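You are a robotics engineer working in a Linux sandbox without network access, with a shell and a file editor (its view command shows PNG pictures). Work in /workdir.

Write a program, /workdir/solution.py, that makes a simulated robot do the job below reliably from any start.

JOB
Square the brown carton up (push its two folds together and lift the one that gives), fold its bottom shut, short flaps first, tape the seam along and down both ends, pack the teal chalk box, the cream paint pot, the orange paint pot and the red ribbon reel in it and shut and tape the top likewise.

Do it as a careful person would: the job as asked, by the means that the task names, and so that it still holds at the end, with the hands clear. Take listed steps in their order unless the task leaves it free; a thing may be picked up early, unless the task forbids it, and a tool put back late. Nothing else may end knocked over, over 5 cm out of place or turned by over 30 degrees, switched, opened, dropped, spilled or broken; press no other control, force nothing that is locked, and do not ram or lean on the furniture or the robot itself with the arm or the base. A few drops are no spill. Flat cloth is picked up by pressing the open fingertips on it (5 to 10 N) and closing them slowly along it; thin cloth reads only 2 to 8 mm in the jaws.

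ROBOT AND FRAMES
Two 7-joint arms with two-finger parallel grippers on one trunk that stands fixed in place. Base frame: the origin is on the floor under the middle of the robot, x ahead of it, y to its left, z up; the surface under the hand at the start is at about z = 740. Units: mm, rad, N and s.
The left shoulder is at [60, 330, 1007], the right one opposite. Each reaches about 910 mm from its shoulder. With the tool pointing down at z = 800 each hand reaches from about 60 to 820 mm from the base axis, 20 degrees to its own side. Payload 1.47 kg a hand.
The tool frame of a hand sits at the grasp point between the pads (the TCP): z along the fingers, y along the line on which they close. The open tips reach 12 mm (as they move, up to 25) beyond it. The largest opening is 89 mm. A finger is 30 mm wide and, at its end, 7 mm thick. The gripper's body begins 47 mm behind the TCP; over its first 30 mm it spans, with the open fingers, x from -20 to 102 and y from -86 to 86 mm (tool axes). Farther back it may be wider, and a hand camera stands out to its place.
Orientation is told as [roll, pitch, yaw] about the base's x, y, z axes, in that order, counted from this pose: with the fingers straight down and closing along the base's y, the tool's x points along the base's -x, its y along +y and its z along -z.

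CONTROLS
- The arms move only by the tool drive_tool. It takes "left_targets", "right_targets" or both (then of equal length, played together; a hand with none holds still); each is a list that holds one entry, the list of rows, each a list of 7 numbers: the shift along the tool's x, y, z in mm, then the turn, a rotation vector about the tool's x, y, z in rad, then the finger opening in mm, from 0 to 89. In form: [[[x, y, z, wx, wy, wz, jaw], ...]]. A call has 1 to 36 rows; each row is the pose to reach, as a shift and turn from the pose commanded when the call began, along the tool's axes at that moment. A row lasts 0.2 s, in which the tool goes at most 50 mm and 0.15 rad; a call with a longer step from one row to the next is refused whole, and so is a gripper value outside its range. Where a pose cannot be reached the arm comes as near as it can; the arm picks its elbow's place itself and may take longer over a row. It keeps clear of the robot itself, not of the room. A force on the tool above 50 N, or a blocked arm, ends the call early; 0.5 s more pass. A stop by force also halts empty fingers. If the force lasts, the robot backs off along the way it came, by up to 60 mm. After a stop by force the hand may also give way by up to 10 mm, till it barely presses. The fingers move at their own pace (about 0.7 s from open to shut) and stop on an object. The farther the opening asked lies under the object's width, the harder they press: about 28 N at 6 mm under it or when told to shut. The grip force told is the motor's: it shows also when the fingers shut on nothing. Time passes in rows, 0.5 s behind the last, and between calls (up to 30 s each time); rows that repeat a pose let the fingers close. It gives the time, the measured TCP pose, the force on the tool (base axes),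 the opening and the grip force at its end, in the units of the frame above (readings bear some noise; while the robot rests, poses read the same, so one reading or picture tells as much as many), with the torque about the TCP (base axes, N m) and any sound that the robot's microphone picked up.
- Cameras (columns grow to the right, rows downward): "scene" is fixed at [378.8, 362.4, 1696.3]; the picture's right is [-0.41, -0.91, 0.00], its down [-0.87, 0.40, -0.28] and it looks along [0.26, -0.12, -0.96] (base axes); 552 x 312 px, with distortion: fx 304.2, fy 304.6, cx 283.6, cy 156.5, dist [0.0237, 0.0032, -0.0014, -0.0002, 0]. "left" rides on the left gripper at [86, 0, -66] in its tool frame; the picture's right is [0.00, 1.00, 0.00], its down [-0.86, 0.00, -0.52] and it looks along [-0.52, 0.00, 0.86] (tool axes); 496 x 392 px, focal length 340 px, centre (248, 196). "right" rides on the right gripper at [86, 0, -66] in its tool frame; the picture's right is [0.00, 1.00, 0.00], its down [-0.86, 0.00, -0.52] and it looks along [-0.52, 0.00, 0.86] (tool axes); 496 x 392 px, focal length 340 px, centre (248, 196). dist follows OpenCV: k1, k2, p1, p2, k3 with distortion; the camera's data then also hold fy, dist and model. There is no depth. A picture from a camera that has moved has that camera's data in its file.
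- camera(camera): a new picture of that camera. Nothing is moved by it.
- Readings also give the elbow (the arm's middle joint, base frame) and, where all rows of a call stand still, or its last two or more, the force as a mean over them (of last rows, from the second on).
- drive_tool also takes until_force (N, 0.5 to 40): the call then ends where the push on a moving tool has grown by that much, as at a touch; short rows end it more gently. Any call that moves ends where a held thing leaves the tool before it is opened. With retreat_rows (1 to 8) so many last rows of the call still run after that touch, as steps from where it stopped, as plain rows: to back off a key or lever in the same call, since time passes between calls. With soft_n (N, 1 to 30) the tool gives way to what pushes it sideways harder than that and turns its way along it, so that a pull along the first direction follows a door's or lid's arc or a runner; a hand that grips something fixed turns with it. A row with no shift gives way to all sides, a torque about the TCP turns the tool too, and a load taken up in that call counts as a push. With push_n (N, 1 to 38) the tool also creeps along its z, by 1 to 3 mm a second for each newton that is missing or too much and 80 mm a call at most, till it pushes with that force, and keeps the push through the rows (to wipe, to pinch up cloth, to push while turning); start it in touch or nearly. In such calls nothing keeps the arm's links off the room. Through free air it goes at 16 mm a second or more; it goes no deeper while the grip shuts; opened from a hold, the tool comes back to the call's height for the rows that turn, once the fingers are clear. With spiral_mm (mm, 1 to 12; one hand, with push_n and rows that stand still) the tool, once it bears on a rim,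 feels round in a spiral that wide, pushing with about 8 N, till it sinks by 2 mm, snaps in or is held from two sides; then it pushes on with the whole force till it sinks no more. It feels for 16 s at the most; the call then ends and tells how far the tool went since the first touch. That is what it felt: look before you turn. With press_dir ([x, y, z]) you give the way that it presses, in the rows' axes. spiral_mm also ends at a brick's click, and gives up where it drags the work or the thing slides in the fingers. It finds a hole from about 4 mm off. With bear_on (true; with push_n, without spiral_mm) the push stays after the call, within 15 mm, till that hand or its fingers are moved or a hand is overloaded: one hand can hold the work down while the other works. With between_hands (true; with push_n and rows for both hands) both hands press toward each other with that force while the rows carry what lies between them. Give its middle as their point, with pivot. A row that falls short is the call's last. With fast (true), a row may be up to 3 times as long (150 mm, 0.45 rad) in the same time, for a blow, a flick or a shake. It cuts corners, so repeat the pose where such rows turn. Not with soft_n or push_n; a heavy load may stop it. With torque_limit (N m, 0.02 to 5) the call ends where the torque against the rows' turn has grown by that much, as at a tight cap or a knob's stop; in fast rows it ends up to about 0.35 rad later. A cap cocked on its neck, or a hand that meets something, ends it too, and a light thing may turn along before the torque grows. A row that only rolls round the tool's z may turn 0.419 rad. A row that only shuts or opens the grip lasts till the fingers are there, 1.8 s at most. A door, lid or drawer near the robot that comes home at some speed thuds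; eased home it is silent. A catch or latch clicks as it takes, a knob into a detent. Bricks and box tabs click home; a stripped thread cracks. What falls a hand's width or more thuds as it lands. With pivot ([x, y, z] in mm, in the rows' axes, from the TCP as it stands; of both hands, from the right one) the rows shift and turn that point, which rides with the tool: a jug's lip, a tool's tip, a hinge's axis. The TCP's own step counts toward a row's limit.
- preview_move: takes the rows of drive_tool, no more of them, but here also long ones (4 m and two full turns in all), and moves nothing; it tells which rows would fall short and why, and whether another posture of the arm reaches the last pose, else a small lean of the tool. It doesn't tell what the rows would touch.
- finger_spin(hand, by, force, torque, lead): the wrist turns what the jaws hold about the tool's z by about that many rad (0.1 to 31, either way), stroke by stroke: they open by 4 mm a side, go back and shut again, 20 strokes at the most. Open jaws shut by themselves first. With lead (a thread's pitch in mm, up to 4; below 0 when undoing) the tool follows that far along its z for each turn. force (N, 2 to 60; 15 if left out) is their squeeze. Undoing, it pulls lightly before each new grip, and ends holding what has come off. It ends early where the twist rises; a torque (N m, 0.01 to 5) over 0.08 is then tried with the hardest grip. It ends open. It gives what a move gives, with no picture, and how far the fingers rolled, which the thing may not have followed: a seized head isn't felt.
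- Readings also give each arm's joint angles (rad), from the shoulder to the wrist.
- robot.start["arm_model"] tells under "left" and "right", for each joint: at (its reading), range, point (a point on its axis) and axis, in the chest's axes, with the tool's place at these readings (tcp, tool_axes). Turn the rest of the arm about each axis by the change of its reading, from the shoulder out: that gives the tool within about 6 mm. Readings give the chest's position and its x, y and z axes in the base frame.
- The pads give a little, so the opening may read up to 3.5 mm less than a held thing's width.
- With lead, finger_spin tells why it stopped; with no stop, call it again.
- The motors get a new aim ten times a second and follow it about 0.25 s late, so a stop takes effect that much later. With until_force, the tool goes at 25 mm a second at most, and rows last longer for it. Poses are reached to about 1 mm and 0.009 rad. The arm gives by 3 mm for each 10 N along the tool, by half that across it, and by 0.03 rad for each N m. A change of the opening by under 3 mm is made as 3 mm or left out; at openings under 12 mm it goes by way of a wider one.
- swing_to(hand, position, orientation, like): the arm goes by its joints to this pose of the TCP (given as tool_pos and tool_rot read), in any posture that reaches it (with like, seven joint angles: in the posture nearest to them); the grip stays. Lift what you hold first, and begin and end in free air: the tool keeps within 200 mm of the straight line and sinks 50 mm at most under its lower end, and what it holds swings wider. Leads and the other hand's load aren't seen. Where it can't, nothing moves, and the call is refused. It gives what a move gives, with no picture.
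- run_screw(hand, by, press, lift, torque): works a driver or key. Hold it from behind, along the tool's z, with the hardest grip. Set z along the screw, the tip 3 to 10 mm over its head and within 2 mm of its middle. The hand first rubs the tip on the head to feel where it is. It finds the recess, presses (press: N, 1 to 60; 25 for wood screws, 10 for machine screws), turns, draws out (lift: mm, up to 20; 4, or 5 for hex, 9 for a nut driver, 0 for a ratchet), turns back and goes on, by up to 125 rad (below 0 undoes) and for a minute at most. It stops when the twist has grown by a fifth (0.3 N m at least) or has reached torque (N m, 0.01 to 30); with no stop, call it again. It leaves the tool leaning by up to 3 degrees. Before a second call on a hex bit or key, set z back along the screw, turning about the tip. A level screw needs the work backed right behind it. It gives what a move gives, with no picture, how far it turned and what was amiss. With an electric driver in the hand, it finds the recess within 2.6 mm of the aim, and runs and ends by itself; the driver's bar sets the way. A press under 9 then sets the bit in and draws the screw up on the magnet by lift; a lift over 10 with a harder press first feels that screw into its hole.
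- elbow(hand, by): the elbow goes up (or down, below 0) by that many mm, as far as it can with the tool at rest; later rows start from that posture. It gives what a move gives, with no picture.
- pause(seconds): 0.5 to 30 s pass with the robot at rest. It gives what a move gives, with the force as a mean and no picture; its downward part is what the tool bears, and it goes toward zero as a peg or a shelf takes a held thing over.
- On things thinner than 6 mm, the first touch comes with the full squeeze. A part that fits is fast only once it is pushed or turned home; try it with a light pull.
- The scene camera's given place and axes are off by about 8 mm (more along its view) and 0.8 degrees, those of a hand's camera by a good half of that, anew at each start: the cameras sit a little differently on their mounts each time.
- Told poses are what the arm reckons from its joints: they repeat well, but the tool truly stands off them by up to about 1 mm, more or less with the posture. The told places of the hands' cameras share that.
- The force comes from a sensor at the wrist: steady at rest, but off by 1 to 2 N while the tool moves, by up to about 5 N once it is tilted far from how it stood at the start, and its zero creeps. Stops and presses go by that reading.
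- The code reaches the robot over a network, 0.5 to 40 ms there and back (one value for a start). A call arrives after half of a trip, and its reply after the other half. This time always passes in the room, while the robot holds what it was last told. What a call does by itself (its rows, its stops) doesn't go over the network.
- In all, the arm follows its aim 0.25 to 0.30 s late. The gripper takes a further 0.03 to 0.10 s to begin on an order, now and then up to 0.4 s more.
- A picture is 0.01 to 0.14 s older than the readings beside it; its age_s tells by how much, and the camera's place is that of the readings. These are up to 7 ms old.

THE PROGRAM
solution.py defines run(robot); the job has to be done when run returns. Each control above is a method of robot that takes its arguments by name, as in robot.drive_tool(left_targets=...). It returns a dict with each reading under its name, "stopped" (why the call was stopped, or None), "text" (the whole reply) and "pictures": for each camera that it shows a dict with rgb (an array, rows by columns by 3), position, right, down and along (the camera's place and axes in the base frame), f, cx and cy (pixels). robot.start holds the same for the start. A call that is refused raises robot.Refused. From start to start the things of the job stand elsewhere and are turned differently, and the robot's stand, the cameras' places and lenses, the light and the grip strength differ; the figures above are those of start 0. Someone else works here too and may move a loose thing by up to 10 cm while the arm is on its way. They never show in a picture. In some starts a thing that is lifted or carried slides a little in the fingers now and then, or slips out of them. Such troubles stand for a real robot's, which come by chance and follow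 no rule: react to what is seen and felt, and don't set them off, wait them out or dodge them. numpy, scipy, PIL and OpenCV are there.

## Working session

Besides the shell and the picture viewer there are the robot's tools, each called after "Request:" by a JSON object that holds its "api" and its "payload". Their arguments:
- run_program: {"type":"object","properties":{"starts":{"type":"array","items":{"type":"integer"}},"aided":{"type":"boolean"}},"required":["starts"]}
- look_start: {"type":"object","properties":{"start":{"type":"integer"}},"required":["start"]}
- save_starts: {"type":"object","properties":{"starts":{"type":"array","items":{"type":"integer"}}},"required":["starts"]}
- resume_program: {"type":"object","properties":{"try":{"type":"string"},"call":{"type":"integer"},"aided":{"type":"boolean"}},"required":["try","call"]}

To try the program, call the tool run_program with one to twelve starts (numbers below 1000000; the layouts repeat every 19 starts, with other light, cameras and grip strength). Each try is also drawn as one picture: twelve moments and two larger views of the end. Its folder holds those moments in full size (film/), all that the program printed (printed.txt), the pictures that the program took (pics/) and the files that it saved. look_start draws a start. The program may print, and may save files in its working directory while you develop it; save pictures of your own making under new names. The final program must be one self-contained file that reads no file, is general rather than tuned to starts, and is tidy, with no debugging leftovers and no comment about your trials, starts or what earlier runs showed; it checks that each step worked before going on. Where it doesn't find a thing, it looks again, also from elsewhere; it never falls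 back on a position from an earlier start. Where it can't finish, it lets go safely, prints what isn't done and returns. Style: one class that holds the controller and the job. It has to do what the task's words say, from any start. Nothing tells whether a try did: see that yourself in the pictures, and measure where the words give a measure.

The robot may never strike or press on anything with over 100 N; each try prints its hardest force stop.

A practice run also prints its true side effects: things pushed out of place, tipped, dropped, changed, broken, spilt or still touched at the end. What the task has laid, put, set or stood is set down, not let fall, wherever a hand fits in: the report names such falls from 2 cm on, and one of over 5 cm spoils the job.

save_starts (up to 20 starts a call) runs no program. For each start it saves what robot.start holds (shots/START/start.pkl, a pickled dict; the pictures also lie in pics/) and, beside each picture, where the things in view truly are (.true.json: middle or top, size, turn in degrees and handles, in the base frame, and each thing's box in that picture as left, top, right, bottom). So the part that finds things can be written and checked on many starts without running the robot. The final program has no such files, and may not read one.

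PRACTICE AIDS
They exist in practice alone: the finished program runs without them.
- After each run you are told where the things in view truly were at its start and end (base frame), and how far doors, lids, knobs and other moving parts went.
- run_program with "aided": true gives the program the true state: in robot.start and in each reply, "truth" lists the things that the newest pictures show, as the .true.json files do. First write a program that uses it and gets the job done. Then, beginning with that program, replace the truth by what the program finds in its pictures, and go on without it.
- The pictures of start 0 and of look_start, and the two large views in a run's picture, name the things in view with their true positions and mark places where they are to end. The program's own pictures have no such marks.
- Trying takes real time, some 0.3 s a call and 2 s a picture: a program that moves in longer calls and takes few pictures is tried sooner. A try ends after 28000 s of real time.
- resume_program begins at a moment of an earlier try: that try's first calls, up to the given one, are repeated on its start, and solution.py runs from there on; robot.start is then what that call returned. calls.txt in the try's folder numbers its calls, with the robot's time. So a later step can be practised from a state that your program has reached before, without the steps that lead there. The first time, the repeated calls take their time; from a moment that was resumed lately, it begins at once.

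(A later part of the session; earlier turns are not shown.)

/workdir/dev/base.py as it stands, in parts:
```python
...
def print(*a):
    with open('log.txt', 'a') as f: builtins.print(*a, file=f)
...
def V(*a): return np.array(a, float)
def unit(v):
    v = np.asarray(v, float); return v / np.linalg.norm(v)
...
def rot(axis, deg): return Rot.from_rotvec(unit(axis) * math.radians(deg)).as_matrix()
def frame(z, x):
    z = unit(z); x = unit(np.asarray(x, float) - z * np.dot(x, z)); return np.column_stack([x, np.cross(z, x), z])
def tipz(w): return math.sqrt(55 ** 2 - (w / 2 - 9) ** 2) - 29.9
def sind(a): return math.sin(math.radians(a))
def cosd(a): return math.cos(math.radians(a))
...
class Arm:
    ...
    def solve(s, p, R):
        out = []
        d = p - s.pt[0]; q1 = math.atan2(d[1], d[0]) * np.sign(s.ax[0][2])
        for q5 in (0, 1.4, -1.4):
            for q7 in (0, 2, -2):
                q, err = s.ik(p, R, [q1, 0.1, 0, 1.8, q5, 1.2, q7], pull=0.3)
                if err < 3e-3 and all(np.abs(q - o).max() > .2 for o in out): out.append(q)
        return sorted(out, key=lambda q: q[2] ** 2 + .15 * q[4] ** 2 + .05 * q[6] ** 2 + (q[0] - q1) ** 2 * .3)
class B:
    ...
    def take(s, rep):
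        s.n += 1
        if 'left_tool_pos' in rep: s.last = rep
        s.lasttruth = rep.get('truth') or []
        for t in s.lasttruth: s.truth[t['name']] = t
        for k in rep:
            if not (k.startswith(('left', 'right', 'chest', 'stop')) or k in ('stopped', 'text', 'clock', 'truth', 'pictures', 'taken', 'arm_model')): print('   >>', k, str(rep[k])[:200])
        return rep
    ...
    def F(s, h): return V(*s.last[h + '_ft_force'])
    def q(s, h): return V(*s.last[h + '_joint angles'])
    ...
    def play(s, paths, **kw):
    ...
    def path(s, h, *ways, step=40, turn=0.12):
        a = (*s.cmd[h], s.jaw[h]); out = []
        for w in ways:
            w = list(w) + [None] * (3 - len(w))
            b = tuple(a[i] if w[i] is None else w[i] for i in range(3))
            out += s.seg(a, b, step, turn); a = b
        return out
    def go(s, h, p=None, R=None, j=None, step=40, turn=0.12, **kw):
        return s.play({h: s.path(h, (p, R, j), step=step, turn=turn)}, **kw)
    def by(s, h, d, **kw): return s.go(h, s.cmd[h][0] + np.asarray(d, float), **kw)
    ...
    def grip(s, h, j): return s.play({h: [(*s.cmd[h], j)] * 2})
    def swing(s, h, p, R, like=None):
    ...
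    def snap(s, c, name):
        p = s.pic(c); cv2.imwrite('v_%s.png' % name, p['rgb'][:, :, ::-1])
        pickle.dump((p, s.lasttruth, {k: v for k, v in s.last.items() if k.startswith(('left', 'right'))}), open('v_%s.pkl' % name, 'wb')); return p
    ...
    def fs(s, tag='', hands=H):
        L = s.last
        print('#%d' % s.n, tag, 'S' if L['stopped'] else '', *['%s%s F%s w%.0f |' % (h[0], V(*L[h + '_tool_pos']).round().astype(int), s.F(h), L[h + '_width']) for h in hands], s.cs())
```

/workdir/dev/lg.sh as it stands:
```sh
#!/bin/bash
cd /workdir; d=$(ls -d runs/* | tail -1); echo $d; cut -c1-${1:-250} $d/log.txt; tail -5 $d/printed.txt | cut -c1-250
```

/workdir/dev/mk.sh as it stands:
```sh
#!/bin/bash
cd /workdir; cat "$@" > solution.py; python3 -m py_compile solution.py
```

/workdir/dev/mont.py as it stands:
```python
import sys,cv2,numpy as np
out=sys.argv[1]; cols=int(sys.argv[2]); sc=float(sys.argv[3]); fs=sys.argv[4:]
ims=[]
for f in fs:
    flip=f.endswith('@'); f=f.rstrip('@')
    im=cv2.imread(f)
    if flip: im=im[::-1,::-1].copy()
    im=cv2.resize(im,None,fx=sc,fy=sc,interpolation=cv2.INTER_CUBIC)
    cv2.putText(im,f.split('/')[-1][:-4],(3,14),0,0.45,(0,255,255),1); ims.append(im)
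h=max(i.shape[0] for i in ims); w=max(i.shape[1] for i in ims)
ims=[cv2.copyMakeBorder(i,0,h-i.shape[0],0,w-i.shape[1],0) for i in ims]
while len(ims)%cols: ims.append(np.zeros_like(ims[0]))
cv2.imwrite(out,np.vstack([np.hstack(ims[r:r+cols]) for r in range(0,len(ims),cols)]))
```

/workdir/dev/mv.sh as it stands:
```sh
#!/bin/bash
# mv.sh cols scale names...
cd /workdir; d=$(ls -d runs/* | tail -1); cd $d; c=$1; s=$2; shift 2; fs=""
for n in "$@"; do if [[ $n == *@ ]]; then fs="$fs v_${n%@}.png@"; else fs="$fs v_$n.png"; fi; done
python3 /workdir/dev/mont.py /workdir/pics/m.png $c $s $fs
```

View /workdir/pics/m.png

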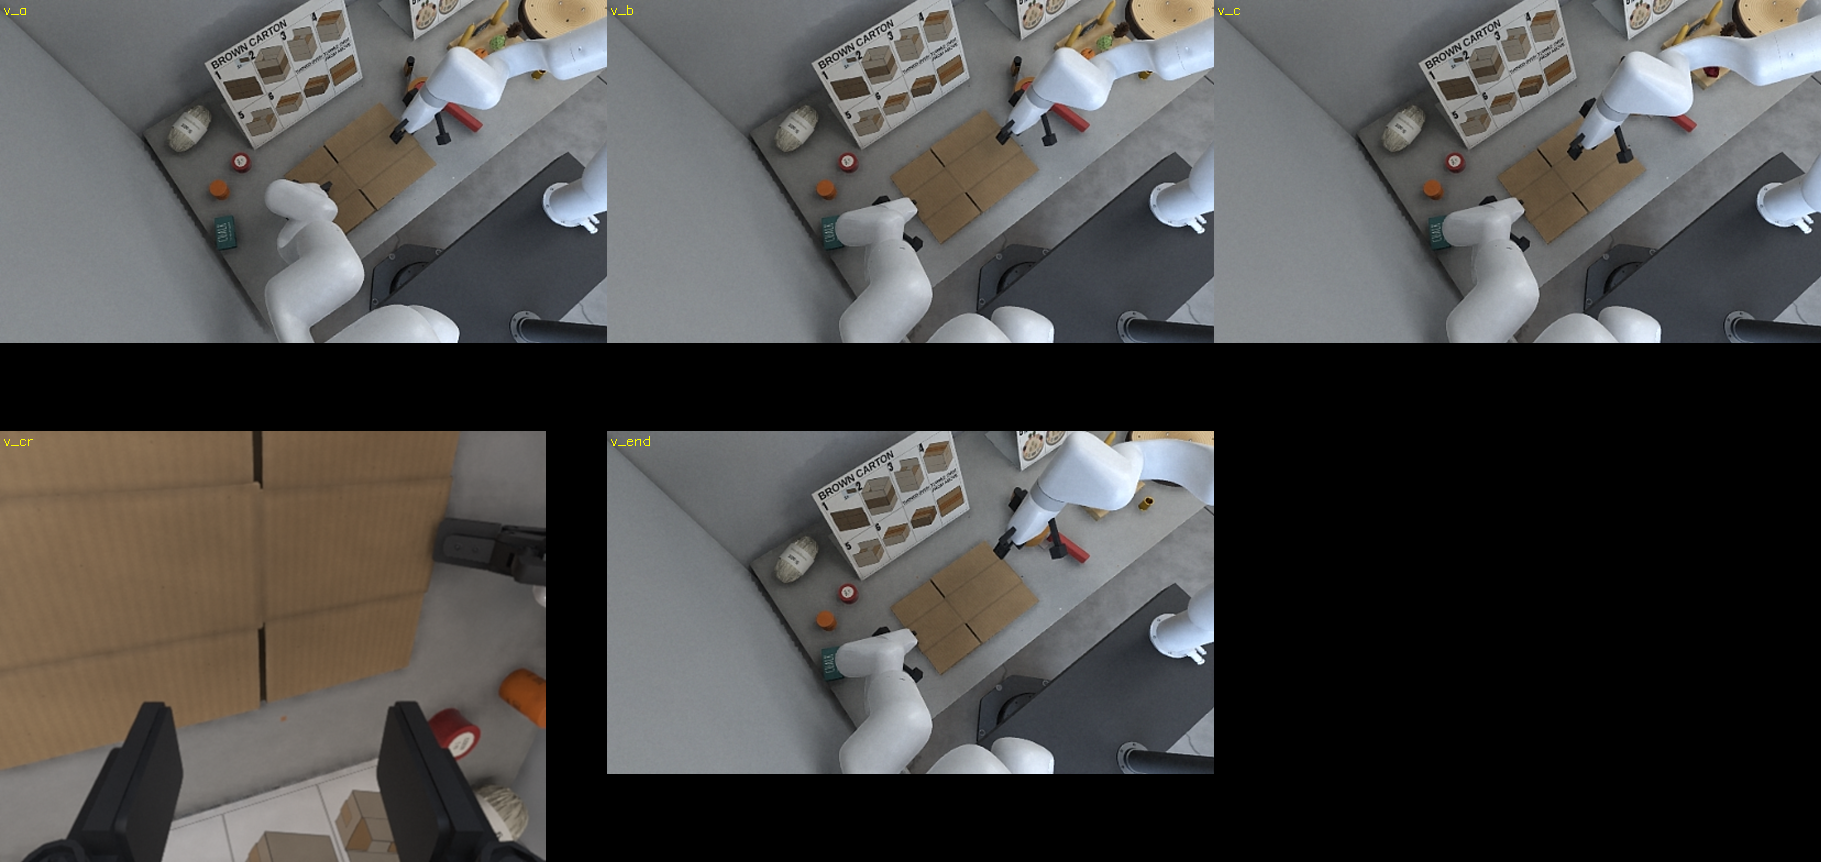

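```bash
cd /workdir && cat > dev/e2.py <<'EOF'
def run(robot):
    b = B(robot)
    Rd = frame(-Z, -X)
    both=lambda d,step=2: b.play({'right': b.path('right',(b.cmd['right'][0]+V(0,d,0),),step=step), 'left': b.path('left',(b.cmd['left'][0]+V(0,-d,0),),step=step)})
    lw=lambda: b.truth['brown carton left wall']['now']
    hl,hr=1.5,8.5
    c = V(*b.truth['brown carton']['centre']); c[2]=740
    Rl = rot(X,-20)@Rd; Rr = rot(X,20)@Rd
    w=60
    offr = Rr@V(0,-w/2,tipz(w)); offl = Rl@V(0,w/2,tipz(w))
    fr = c+V(0,-260,0); fl = c+V(0,110,0)
    b.play({'right': b.path('right',(fr+V(0,-8,100)-offr,Rr,w),(fr+V(0,-8,12)-offr,)), 'left': b.path('left',(fl+V(0,8,200)-offl,Rl,w),(fl+V(0,8,12)-offl,))})
    b.by('right', V(0,0,-20), step=2, until_force=3); b.by('left', V(0,0,-20), step=2, until_force=3)
    b.by('right', V(0,0,hr)); b.by('left', V(0,0,hl)); b.fs('down')
    b.by('left', V(0,-8,0), step=3); b.by('right', V(0,25,0), step=2, until_force=4); b.fs('push')
    pr=b.cmd['right'][0]; pl=b.cmd['left'][0]; tl=pl+offl
    both(21)
    b.by('right', V(0,0,12), step=2); b.fs('lift')
    def arc(th,pre): return pr+V(0,150*(1-cosd(th))+pre,150*(sind(th)-sind(2)))
    def lp(a,w,pre):
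        R=rot(X,-a)@Rd; return (tl+V(0,-pre,(a-20)*.04)-R@V(0,w/2,tipz(w)),R,w)
    for th,a,w,pre in [(10,26,60,13),(15,32,60,11),(20,40,60,9),(25,45,60,8),(30,45,50,7),(33,45,40,7),(33,45,30,7),(33,45,20,7),(33,45,12,7),(45,45,12,5),(60,45,12,4),(75,45,12,3),(90,45,12,3),(97,45,12,3)]:
        b.play({'right': b.path('right',(arc(th,pre),),step=3), 'left': b.path('left',lp(a,w,pre),step=3,turn=.03)}); b.fs((th,a,w))
        if th in (30,90): b.snap('scene','s%d'%th)
    b.snap('right','cr')
    for th in [90,80,70,60,50]:
        b.go('right',arc(th,0),step=5); b.fs(th)
    b.by('right', V(0,-60,60), step=5); b.snap('scene','end'); b.fs()
    for k in range(2):
        b.take(robot.pause(seconds=10)); b.fs()
EOF
dev/mk.sh dev/base.py dev/e2.py
```

```text
(no output)
```

Request:
{"api": "run_program", "payload": {"starts": [16], "aided": true}}

```text
start 16: the program ran to its end; ended at 72 s after 35 calls; force stops 0; side effects: pressed on wallx- with the arm or base; picture: runs/009_start16/film.png
truly, at the start (base frame, mm): brown carton middle [485.0, 150.0, 742.0], turned -90.0 degrees; teal chalk box middle [566.0, 488.0, 752.0], turned -26.0 degrees; brown carton inside top [443.0, 150.0, 818.0], turned -90.0 degrees; cream paint pot middle [349.0, 390.0, 767.0], turned -175.0 degrees; orange paint pot middle [674.0, 435.0, 767.0], turned -33.0 degrees; red ribbon reel middle [712.0, 340.0, 755.0], turned -7.0 degrees; brown carton back wall middle [485.0, 0.0, 751.0], turned to 178.0 degrees (shut 90.0, open 0.0); brown carton back bottom flap middle [399.0, 0.0, 751.0], turned to 0.0 degrees (shut 90.0, open 0.0); brown carton front bottom flap middle [399.0, 150.0, 742.0], turned to 0.0 degrees (shut 90.0, open 0.0); brown carton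 left wall middle [485.0, 185.0, 748.0], turned to 2.0 degrees (shut 90.0, open 0.0); brown carton left bottom flap middle [403.0, 185.0, 748.0], turned to 0.0 degrees (shut 90.0, open 0.0); brown carton back top flap middle [571.0, 0.0, 751.0], turned to 0.0 degrees (shut 90.0, open 0.0); brown carton front top flap middle [571.0, 150.0, 742.0], turned to 0.0 degrees (shut 90.0, open 0.0); brown carton left top flap middle [567.0, 185.0, 748.0], turned to 0.0 degrees (shut 90.0, open 0.0); carton leaflet middle [824.0, 75.0, 873.0], turned -90.0 degrees; red tape gun middle [519.0, -246.0, 769.0], turned 10.0 degrees
truly, at the end (base frame, mm): brown carton middle [495.0, 163.0, 742.0], turned -89.0 degrees; teal chalk box middle [566.0, 488.0, 752.0], turned -26.0 degrees; brown carton inside top [453.0, 162.0, 818.0], turned -89.0 degrees; cream paint pot middle [349.0, 390.0, 767.0], turned -175.0 degrees; orange paint pot middle [674.0, 435.0, 767.0], turned -33.0 degrees; red ribbon reel middle [712.0, 340.0, 755.0], turned -7.0 degrees; brown carton left wall middle [494.0, 200.0, 757.0], turned to 8.9 degrees (shut 90.0, open 0.0); brown carton left top flap middle [577.0, 202.0, 757.0], turned to -0.0 degrees (shut 90.0, open 0.0); brown carton left bottom flap middle [412.0, 198.0, 757.0], turned to -0.1 degrees (shut 90.0, open 0.0); brown carton front top flap middle [581.0, 166.0, 742.0], turned to 0.7 degrees (shut 90.0, open 0.0); brown carton front bottom flap middle [409.0, 161.0, 742.0], turned to 0.8 degrees (shut 90.0, open 0.0); brown carton right wall middle [500.0, -21.0, 753.0], turned to 8.9 degrees (shut 90.0, open 0.0); brown carton back wall middle [499.0, 15.0, 769.0], turned to 171.1 degrees (shut 90.0, open 0.0); brown carton right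 bottom flap middle [417.0, -23.0, 754.0], turned to 0.3 degrees (shut 90.0, open 0.0); brown carton back bottom flap middle [413.0, 13.0, 769.0], turned to 0.0 degrees (shut 90.0, open 0.0); brown carton right top flap middle [582.0, -19.0, 753.0], turned to 0.2 degrees (shut 90.0, open 0.0)
truly, parts that move: brown carton back wall turns from 90 (shut) to 0 (open) degrees: 178 at the start, 146.3 to 178 on the way, 171.1 at the end; brown carton back bottom flap turns from 90 (shut) to 0 (open) degrees: 0 at the start, 0 to 0 on the way, 0 at the end; brown carton front bottom flap turns from 90 (shut) to 0 (open) degrees: 0 at the start, 0 to 1.5 on the way, 0.8 at the end; brown carton left wall turns from 90 (shut) to 0 (open) degrees: 2 at the start, 2 to 33.7 on the way, 8.9 at the end; brown carton left bottom flap turns from 90 (shut) to 0 (open) degrees: 0 at the start, -0.1 to 0 on the way, -0.1 at the end; brown carton back top flap turns from 90 (shut) to 0 (open) degrees: 0 at the start, 0 to 0 on the way, 0 at the end; brown carton front top flap turns from 90 (shut) to 0 (open) degrees: 0 at the start, 0 to 0.7 on the way, 0.7 at the end; brown carton left top flap turns from 90 (shut) to 0 (open) degrees: 0 at the start, 0 to 0 on the way, -0 at the end
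```

```bash
cd /workdir && dev/lg.sh; dev/mv.sh 2 1.2 s30 s90 cr end
```

```text
runs/009_start16
#5 down  l[486 247 773] F[0.3 0.  0.1] w60 | r[485 -97 780] F[ 0.2 -0.1  0. ] w60 | C[485 150 742] y-90 t0 lW=2
#7 push S l[486 242 773] F[0.3 1.6 0.3] w60 | r[486 -84 780] F[ 0.2 -1.1 -0.2] w60 | C[486 154 742] y-90 t0 lW=2
#9 lift  l[488 237 774] F[-0.2 26.9 -0.9] w65 | r[489 -80 790] F[  0.4 -27.4   1.7] w66 | C[488 153 742] y-90 t0 lW=6.7
#10 (10, 26, 60)  l[488 242 776] F[-0.6 17.7 -0.6] w64 | r[488 -79 800] F[ -0.1 -17.3   1.9] w64 | C[487 154 742] y-90 t0 lW=10.2
#11 (15, 32, 60)  l[488 246 778] F[-0.3 15.  -1.6] w63 | r[487 -76 813] F[  0.  -14.5   1.8] w63 | C[487 154 742] y-90 t0 lW=15.2
#12 (20, 40, 60)  l[487 251 780] F[-0.3 11.5 -1.4] w62 | r[487 -73 826] F[ -0.1 -11.3   2.3] w62 | C[487 154 742] y-90 t0 lW=20.3
   >> the left forearm leant on something, up to 68 N 
   >> hardest press of base, trunk or arm so far 65 N
STOP stopped in row 4 (left hand): the arm was blocked (forearm on something outside); the commanded pose is now the measured one
#13 (25, 45, 60) S l[489 249 784] F[ 0.5  6.4 -1.4] w61 | r[488 -76 831] F[-0.5 -5.7  0.6] w61 | C[489 150 744] y-90 t1 lW=23.2
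   >> the left forearm leant on something, up to 60 N 
   >> hardest press of base, trunk or arm so far 65 N
STOP stopped in row 2 (left hand): the arm was blocked (forearm on something outside); the commanded pose is now the measured one
#14 (30, 45, 50) S l[489 250 784] F[ 0.4  6.2 -0.8] w51 | r[489 -80 831] F[-0.1 -5.7  0.8] w61 | C[489 145 745] y-90 t2 lW=23.8
   >> the left forearm leant on something, up to 70 N 
   >> hardest press of base, trunk or arm so far 68 N
STOP stopped in row 4 (left hand): the arm was blocked (forearm on something outside); the commanded pose is now the measured one
#16 (33, 45, 40) S l[490 252 784] F[-0.4  5.3 -0.7] w41 | r[489 -81 834] F[-0.3 -4.9  0.6] w61 | C[490 143 747] y-90 t2 lW=25.4
   >> the left forearm leant on something, up to 55 N 
   >> hardest press of base, trunk or arm so far 68 N
STOP stopped in row 2 (left hand): the arm was blocked (forearm on something outside); the commanded pose is now the measured one
#17 (33, 45, 30) S l[490 254 784] F[ 0.3  4.4 -0.2] w30 | r[488 -83 834] F[-0.3 -3.9  0.4] w61 | C[490 141 748] y-91 t3 lW=26.7
   >> the left forearm leant on something, up to 74 N 
   >> hardest press of base, trunk or arm so far 73 N
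STOP stopped in row 4 (left hand): the arm was blocked (forearm on something outside); the commanded pose is now the measured one
#18 (33, 45, 20) S l[491 255 784] F[ 0.4  4.7 -0.9] w21 | r[489 -84 837] F[-0.5 -4.3  0.3] w61 | C[490 138 749] y-91 t4 lW=28.5
   >> the left forearm leant on something, up to 52 N 
   >> hardest press of base, trunk or arm so far 73 N
STOP stopped in row 2 (left hand): the arm was blocked (forearm on something outside); the commanded pose is now the measured one
#19 (33, 45, 12) S l[492 257 786] F[0.  4.  0.1] w14 | r[488 -85 836] F[-0.2 -3.6  0.1] w61 | C[491 137 751] y-91 t5 lW=28.9
   >> the left forearm leant on something, up to 75 N 
   >> hardest press of base, trunk or arm so far 75 N
STOP stopped in row 4 (left hand): the arm was blocked (forearm on something outside); the commanded pose is now the measured one
#20 (45, 45, 12) S l[494 257 786] F[ 0.5  3.7 -0.1] w13 | r[489 -84 841] F[-0.1 -3.5  0. ] w61 | C[493 137 753] y-91 t5 lW=29.9
   >> the left forearm leant on something, up to 74 N 
   >> hardest press of base, trunk or arm so far 75 N
STOP stopped in row 4 (left hand): the arm was blocked (forearm on something outside); the commanded pose is now the measured one
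#21 (60, 45, 12) S l[495 257 786] F[0.3 3.7 0.4] w13 | r[488 -83 844] F[-0.4 -3.1 -0.1] w61 | C[494 137 754] y-91 t4 fB=1 lW=30.2
   >> the left forearm leant on something, up to 72 N 
   >> hardest press of base, trunk or arm so far 75 N
STOP stopped in row 4 (left hand): the arm was blocked (forearm on something outside); the commanded pose is now the measured one
#22 (75, 45, 12) S l[496 257 788] F[ 0.7  4.8 -0.7] w13 | r[488 -82 846] F[-0.3 -4.1 -0.2] w61 | C[495 137 754] y-91 t5 fB=1 lW=31.7
   >> the left forearm leant on something, up to 77 N 
   >> hardest press of base, trunk or arm so far 76 N
STOP stopped in row 4 (left hand): the arm was blocked (forearm on something outside); the commanded pose is now the measured one
#23 (90, 45, 12) S l[496 258 788] F[ 0.6  3.8 -1.2] w13 | r[488 -79 848] F[-0.6 -4.   0.3] w61 | C[495 137 754] y-91 t5 fB=1.5 lW=33.6
   >> the left forearm leant on something, up to 61 N 
   >> hardest press of base, trunk or arm so far 76 N
STOP stopped in row 2 (left hand): the arm was blocked (forearm on something outside); the commanded pose is now the measured one
#25 (97, 45, 12) S l[497 258 789] F[ 0.   4.2 -0.4] w13 | r[488 -79 849] F[-0.2 -3.5  0.3] w61 | C[496 137 754] y-91 t5 fB=1.4 lW=33.7
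   >> the left forearm leant on something, up to 43 N 
   >> hardest press of base, trunk or arm so far 76 N
STOP stopped in row 6 (left hand): the held thing left the tool; the commanded pose is now the measured one
#27 90 S l[498 259 791] F[-0.2  0.6  0.2] w12 | r[488 -53 863] F[ 0.   0.  -0.1] w60 | C[495 163 742] y-89 t0 lW=8.9 rW=8.9
   >> the left forearm leant on something, up to 26 N 
   >> hardest press of base, trunk or arm so far 76 N
#28 80  l[498 259 791] F[-0.3  0.6  0.4] w12 | r[487  40 923] F[0.3 0.1 0.4] w60 | C[495 163 742] y-89 t0 lW=8.9 rW=8.9
   >> the left forearm leant on something, up to 16 N 
   >> hardest press of base, trunk or arm so far 76 N
#29 70  l[498 259 791] F[-0.4  0.3  0.7] w12 | r[487  15 916] F[0.1 0.2 0.4] w60 | C[495 163 742] y-89 t0 lW=8.9 rW=8.9
   >> the left forearm leant on something, up to 15 N 
   >> hardest press of base, trunk or arm so far 76 N
#30 60  l[498 259 791] F[-0.5  0.5  0.3] w12 | r[486  -8 905] F[ 0.2 -0.1  0.1] w60 | C[495 163 742] y-89 t0 lW=8.9 rW=8.9
   >> the left forearm leant on something, up to 15 N 
   >> hardest press of base, trunk or arm so far 76 N
#31 50  l[498 259 791] F[-0.3  0.4  0.3] w12 | r[486 -30 890] F[0.  0.4 0. ] w60 | C[495 163 742] y-89 t0 lW=8.9 rW=8.9
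   >> the left forearm leant on something, up to 15 N 
   >> hardest press of base, trunk or arm so far 76 N
#33   l[498 259 791] F[-0.2  0.6  0.5] w12 | r[487 -89 949] F[0.1 0.1 0. ] w60 | C[495 163 742] y-89 t0 lW=8.9 rW=8.9
   >> the left forearm leant on something, up to 14 N 
   >> hardest press of base, trunk or arm so far 76 N
#34   l[498 259 791] F[-0.3  0.2  0.3] w12 | r[486 -89 949] F[0. 0. 0.] w60 | C[495 163 742] y-89 t0 lW=8.9 rW=8.9
   >> the left forearm leant on something, up to 13 N 
   >> hardest press of base, trunk or arm so far 76 N
#35   l[498 259 791] F[-0.2  0.4  0.7] w12 | r[486 -89 949] F[ 0.   0.1 -0.1] w60 | C[495 163 742] y-89 t0 lW=8.9 rW=8.9
```

View /workdir/pics/m.png

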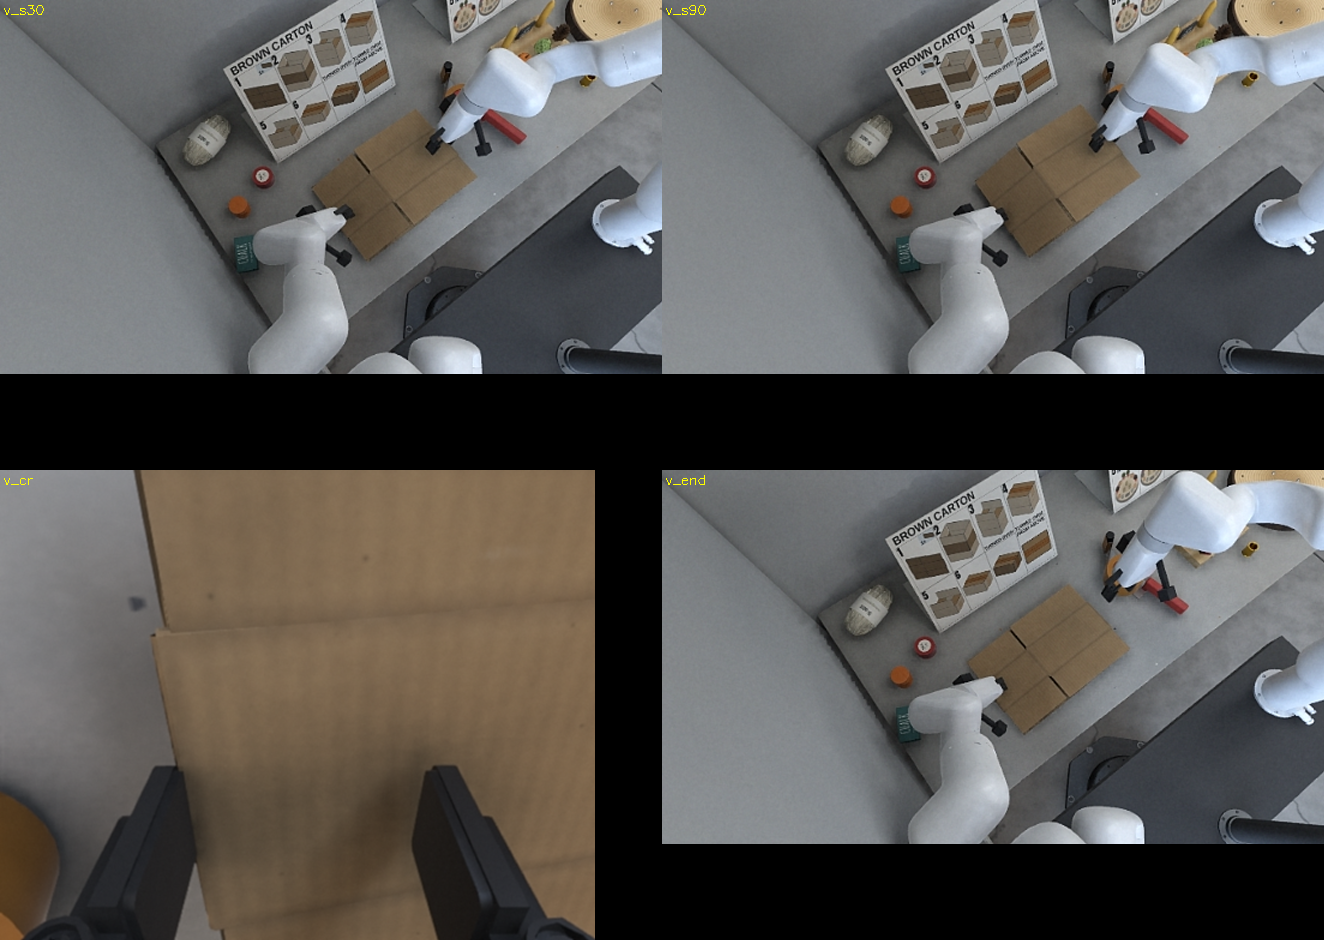

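```bash
cd /workdir
cat > dev/vis.py <<'EOF'
import numpy as np, cv2, json, pickle
def proj(cam,P):
    d=np.asarray(P,float)-np.array(cam['position'])
    z=d@np.array(cam['along']); x=d@np.array(cam['right'])/z; y=d@np.array(cam['down'])/z
    if cam.get('dist') is not None:
        k1,k2,p1,p2,k3=cam['dist']; r2=np.minimum(x*x+y*y,3); g=1+k1*r2+k2*r2*r2+k3*r2**3
        x,y=x*g+2*p1*x*y+p2*(r2+2*x*x), y*g+p1*(r2+2*y*y)+2*p2*x*y
    u=cam['cx']+cam['f']*x; v=cam['cy']+cam.get('fy',cam['f'])*y
    return np.stack([np.where(z>1,u,-1e4),np.where(z>1,v,-1e4)],-1)
def rect(cam,o,ax,ay,nx,ny):
    # pixel (r,c) -> o + c*ax + r*ay
    c,r=np.meshgrid(np.arange(nx),np.arange(ny))
    uv=proj(cam,np.array(o)+c[...,None]*np.array(ax)+r[...,None]*np.array(ay)).astype(np.float32)
    return cv2.remap(cam['rgb'],uv[...,0]-0.5,uv[...,1]-0.5,cv2.INTER_CUBIC)
def load(path):
    cam=json.load(open(path+'.json')); cam['rgb']=cv2.imread(path+'.png')[:,:,::-1].copy(); return cam
EOF
python3 - <<'EOF'
import sys; sys.path.insert(0,'dev')
from vis import *
ims=[]
for i in range(19):
    s=pickle.load(open(f'shots/{i}/start.pkl','rb'))
    k=3.2
    im=rect(s['pictures']['scene'],[1100,700,740],[0,-k,0],[-k,0,0],430,320)[:,:,::-1].copy()
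    for y in range(-600,701,100):
        u=int((700-y)/k); cv2.line(im,(u,312),(u,320),(0,255,255),1); 
        if y%200==0: cv2.putText(im,str(y//100),(u-5,308),0,.35,(0,255,255))
    for x in range(100,1100,100):
        v=int((1100-x)/k); cv2.line(im,(0,v),(6,v),(0,255,255),1); cv2.putText(im,str(x//100),(8,v+3),0,.35,(0,255,255))
    cv2.putText(im,str(i),(30,20),0,0.7,(0,0,255),2); ims.append(im)
ims.append(ims[0]*0)
cv2.imwrite('pics/m.png',np.vstack([np.hstack(ims[r*4:r*4+4]) for r in range(5)]))
cams=[load('runs/002_start1/pics/%s_right'%n) for n in ('009','014','019')]
a=np.radians(14); ex=np.array([np.cos(a),np.sin(a),0]); ey=np.array([-np.sin(a),np.cos(a),0]); g=np.array([459,-300,0])
out=[]
for cam,z in ((cams[0],793),(cams[1],793),(cams[0],741)):
    k=0.25
    im=rect(cam,g-170*ex+80*ey+[0,0,z],ex*k,-ey*k,1400,600)[:,:,::-1].copy()
    for x in range(-160,171,20):
        u=int((x+170)/k); cv2.line(im,(u,0),(u,600),(0,160,160),1); cv2.putText(im,str(x),(u+2,12),0,.45,(0,255,255))
    for y in range(-60,81,20):
        v=int((80-y)/k); cv2.line(im,(0,v),(1400,v),(0,160,160),1); cv2.putText(im,str(y),(2,v-2),0,.45,(0,255,255))
    out.append(im)
cv2.imwrite('pics/m2.png',np.vstack(out[:2]))
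EOF
```

```text
(no output)
```

View /workdir/pics/m.png

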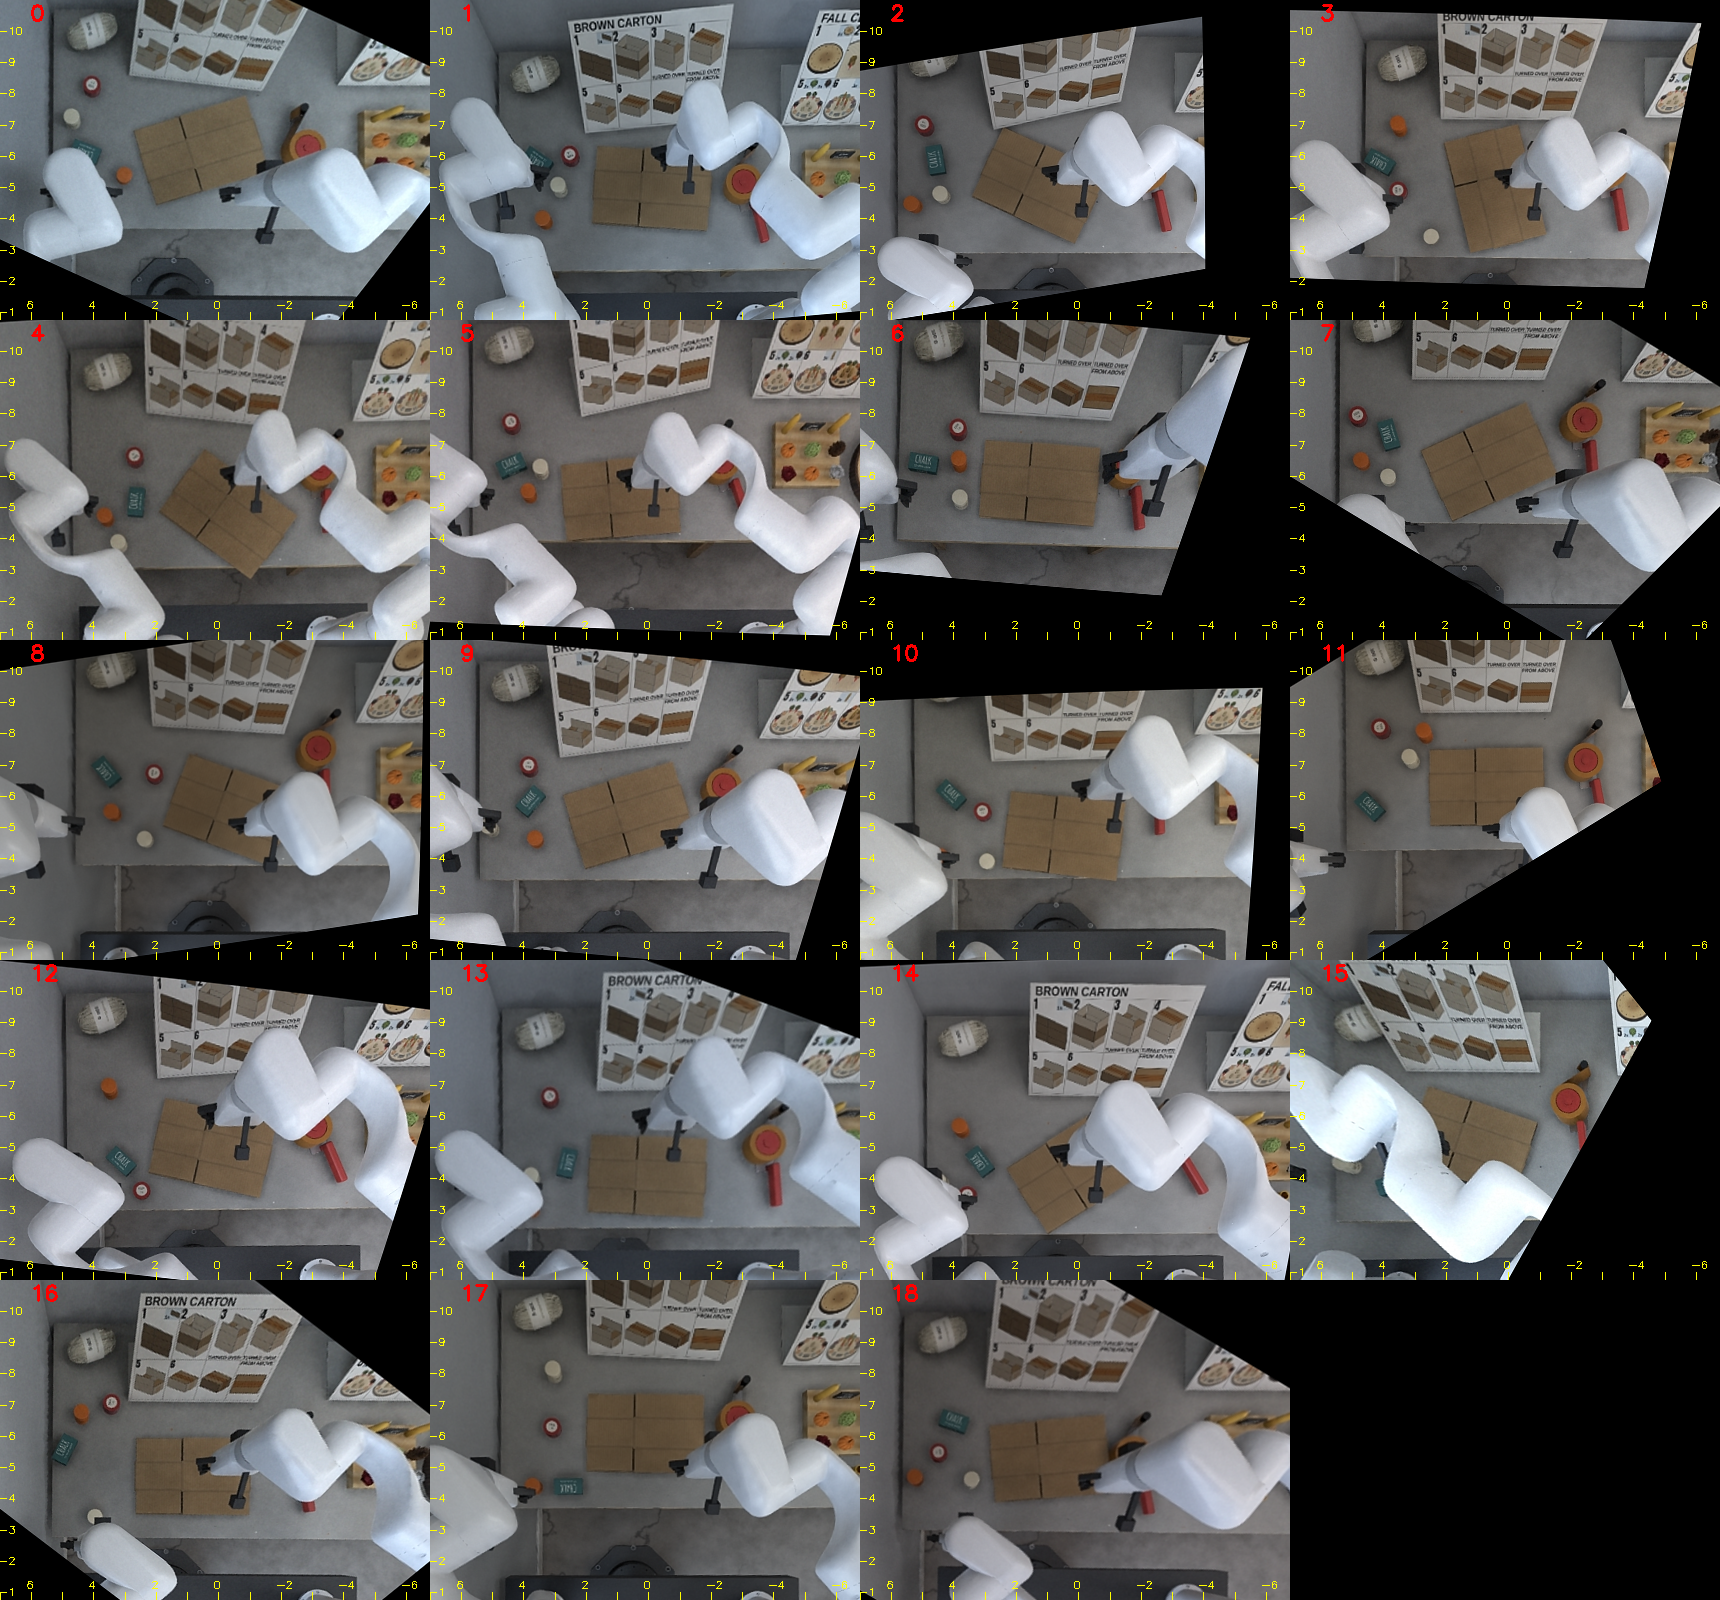

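View /workdir/pics/m2.png

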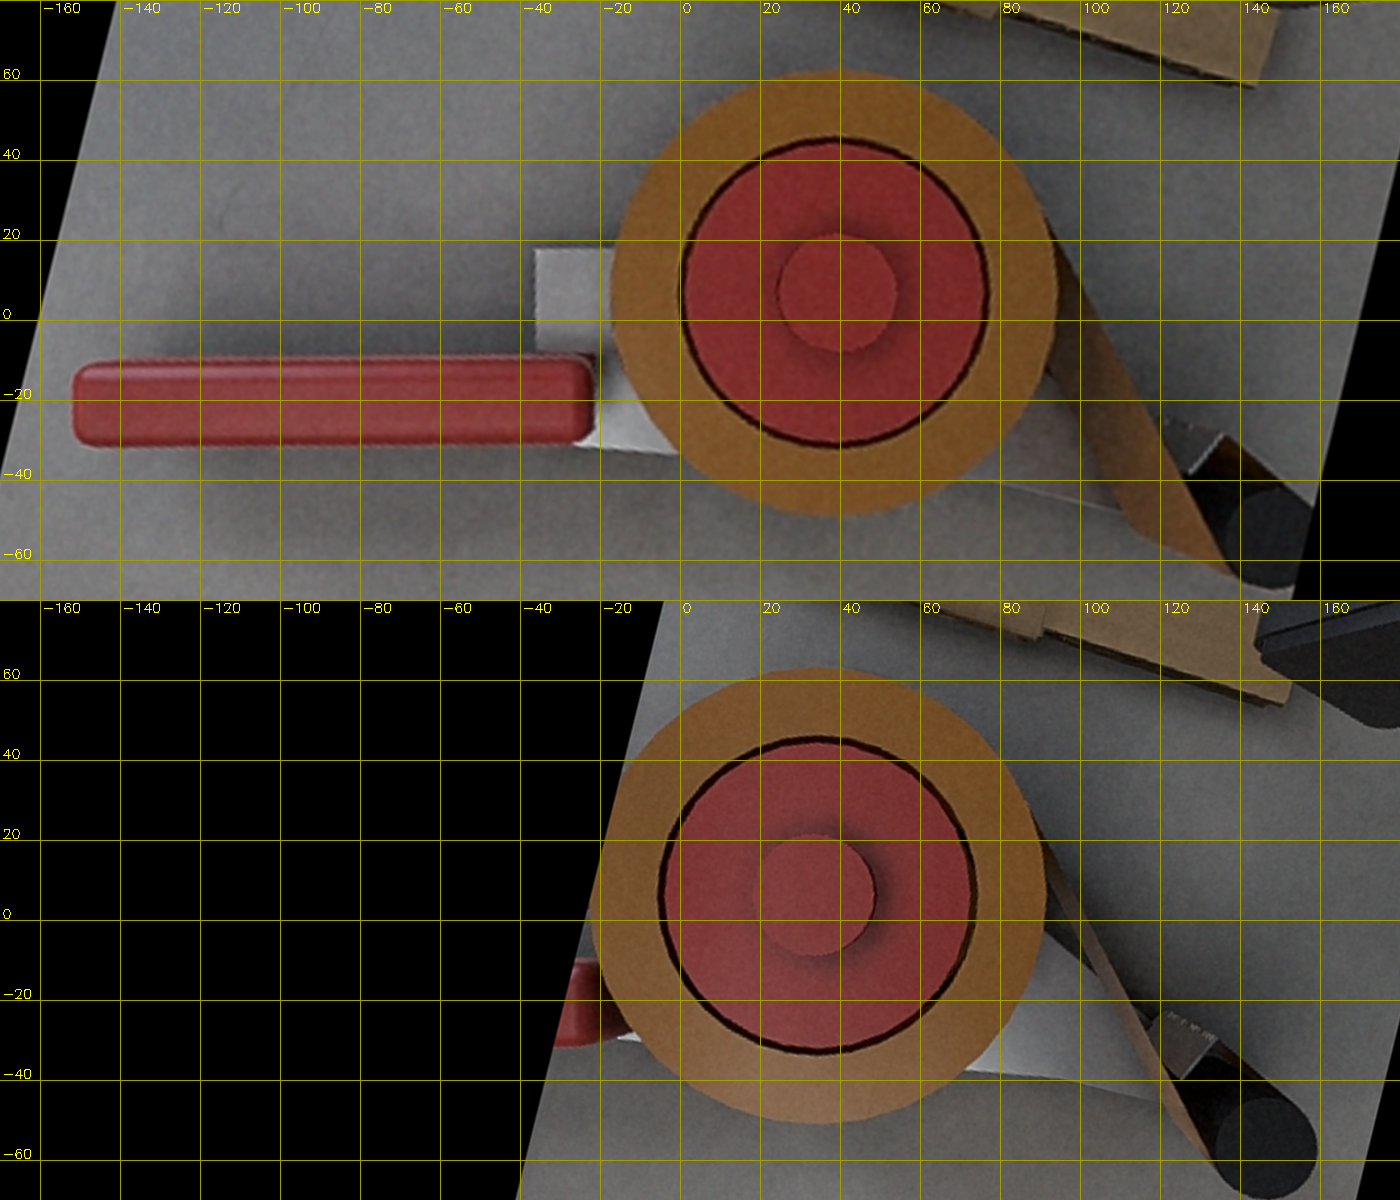

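```bash
cd /workdir
cat >> dev/base.py <<'EOF'
    def gs(s, tag=''):
        g = [t for t in s.lasttruth if t['name'] == 'red tape gun']; L = s.last
        print('#%d' % s.n, tag, 'S' if L['stopped'] else '', 'r%s F%s T%s w%.1f f%.0f' % (V(*L['right_tool_pos']).round().astype(int), s.F('right'), L['right_torque'], L['right_width'], L['right_finger_force']), 'lF', s.F('left'), g and (g[0]['centre'], g[0]['yaw'], g[0]['tilt'], g[0].get('handles')))
ROLLER = V(141.5, -51, 0)
def gunR(t, n, beta):
    x = -cosd(beta) * t - sind(beta) * n; y = -sind(beta) * t + cosd(beta) * n
    return np.column_stack([x, y, np.cross(x, y)])
EOF
cat > dev/e3.py <<'EOF'
def run(robot):
    b = B(robot)
    g = b.truth['red tape gun']; G = rot(Z, g['yaw']); gp = V(*g['centre'])
    Rg = frame(-Z, -X); pg = V(-42,-20,-2)      # tool in the gun frame
    p = gp+G@pg
    b.swing('right', p+V(0,0,150), G@Rg); b.go('right', p+V(0,0,60), j=50); b.snap('right','pre'); b.go('right', p, step=15); b.grip('right',0); b.gs('grip'); b.snap('right','grip')
    b.by('right',V(0,0,30),step=5); b.gs('up'); b.by('right',V(0,0,170),step=20); b.take(robot.pause(seconds=1)); b.gs('up'); b.snap('right','up')
    def tool(roller, t, beta):
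        Gw = gunR(t, Z, beta); return roller+Gw@(pg-ROLLER), Gw@Rg
    t = unit(V(-1,0.6,0))
    s0 = V(560,-20,752.5+12)
    P,R = tool(s0+V(0,0,80), t, 70)
    print([q.round(2) for q in b.arm['right'].solve(P,R)])
    b.go('right', P, R, turn=.08); b.take(robot.pause(seconds=1)); b.gs('work'); print(b.q('right').round(2).tolist()); b.snap('right','work')
    # left pins the carton
    Rl = rot(Z,-40)@frame(-Z,-X)
    b.go('left', V(480,215,900), Rl, 0); b.go('left', V(480,215,785)); b.by('left',V(0,0,-20),step=2,until_force=8); b.by('left',V(0,0,-2))
    b.go('right', *tool(s0+V(0,0,20),t,70),step=15); b.snap('left','l0')
    b.by('right',V(0,0,-40),step=2,until_force=4); b.gs('touch'); b.snap('left','l1')
    for k in range(5):
        b.by('right', t*15, step=4); b.gs('drag')
    b.snap('left','l2'); b.snap('scene','s2')
    for k in range(3):
        b.by('right', V(0,0,10), step=4); b.gs('lift')
    b.snap('left','l3'); b.snap('scene','s3')
EOF
dev/mk.sh dev/base.py dev/e3.py
```

```text
(no output)
```

Request:
{"api": "run_program", "payload": {"starts": [16], "aided": true}}

```text
start 16: the program ran to its end; ended at 41 s after 33 calls; force stops 0; side effects: kit carton left is still touched; tape gun is still touched; picture: runs/010_start16/film.png
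truly, at the start (base frame, mm): brown carton middle [485.0, 150.0, 742.0], turned -90.0 degrees; teal chalk box middle [566.0, 488.0, 752.0], turned -26.0 degrees; brown carton inside top [443.0, 150.0, 818.0], turned -90.0 degrees; cream paint pot middle [349.0, 390.0, 767.0], turned -175.0 degrees; orange paint pot middle [674.0, 435.0, 767.0], turned -33.0 degrees; red ribbon reel middle [712.0, 340.0, 755.0], turned -7.0 degrees; brown carton back wall middle [485.0, 0.0, 751.0], turned to 178.0 degrees (shut 90.0, open 0.0); brown carton back bottom flap middle [399.0, 0.0, 751.0], turned to 0.0 degrees (shut 90.0, open 0.0); brown carton front bottom flap middle [399.0, 150.0, 742.0], turned to 0.0 degrees (shut 90.0, open 0.0); brown carton left wall middle [485.0, 185.0, 748.0], turned to 2.0 degrees (shut 90.0, open 0.0); brown carton left bottom flap middle [403.0, 185.0, 748.0], turned to 0.0 degrees (shut 90.0, open 0.0); brown carton back top flap middle [571.0, 0.0, 751.0], turned to 0.0 degrees (shut 90.0, open 0.0); brown carton front top flap middle [571.0, 150.0, 742.0], turned to 0.0 degrees (shut 90.0, open 0.0); brown carton left top flap middle [567.0, 185.0, 748.0], turned to 0.0 degrees (shut 90.0, open 0.0); carton leaflet middle [824.0, 75.0, 873.0], turned -90.0 degrees; red tape gun middle [519.0, -246.0, 769.0], turned 10.0 degrees
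truly, at the end (base frame, mm): brown carton middle [485.0, 150.0, 742.0], turned -90.0 degrees; teal chalk box middle [566.0, 488.0, 752.0], turned -26.0 degrees; brown carton inside top [443.0, 150.0, 818.0], turned -90.0 degrees; cream paint pot middle [349.0, 390.0, 767.0], turned -175.0 degrees; orange paint pot middle [674.0, 435.0, 767.0], turned -33.0 degrees; red ribbon reel middle [712.0, 340.0, 755.0], turned -7.0 degrees; brown carton left wall middle [485.0, 185.0, 748.0], turned to 2.0 degrees (shut 90.0, open 0.0); red tape gun middle [495.0, 22.0, 945.0], turned -29.0 degrees; brown carton left bottom flap middle [403.0, 185.0, 748.0], turned to 0.0 degrees (shut 90.0, open 0.0); brown carton left top flap middle [568.0, 185.0, 748.0], turned to 0.0 degrees (shut 90.0, open 0.0); brown carton front bottom flap middle [399.0, 150.0, 742.0], turned to 0.0 degrees (shut 90.0, open 0.0); brown carton front top flap middle [572.0, 150.0, 742.0], turned to 0.0 degrees (shut 90.0, open 0.0); brown carton back wall middle [485.0, 0.0, 751.0], turned to 178.0 degrees (shut 90.0, open 0.0); brown carton back bottom flap middle [399.0, 0.0, 751.0], turned to 0.0 degrees (shut 90.0, open 0.0); brown carton back top flap middle [571.0, 0.0, 751.0], turned to 0.5 degrees (shut 90.0, open 0.0); carton leaflet middle [824.0, 75.0, 873.0], turned -90.0 degrees
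truly, parts that move: brown carton back wall turns from 90 (shut) to 0 (open) degrees: 178 at the start, 178 to 178 on the way, 178 at the end; brown carton back bottom flap turns from 90 (shut) to 0 (open) degrees: 0 at the start, 0 to 0 on the way, 0 at the end; brown carton front bottom flap turns from 90 (shut) to 0 (open) degrees: 0 at the start, 0 to 0 on the way, 0 at the end; brown carton left wall turns from 90 (shut) to 0 (open) degrees: 2 at the start, 2 to 2 on the way, 2 at the end; brown carton left bottom flap turns from 90 (shut) to 0 (open) degrees: 0 at the start, 0 to 0 on the way, 0 at the end; brown carton back top flap turns from 90 (shut) to 0 (open) degrees: 0 at the start, 0 to 0.5 on the way, 0.5 at the end; brown carton front top flap turns from 90 (shut) to 0 (open) degrees: 0 at the start, 0 to 0 on the way, 0 at the end; brown carton left top flap turns from 90 (shut) to 0 (open) degrees: 0 at the start, 0 to 0 on the way, 0 at the end
```

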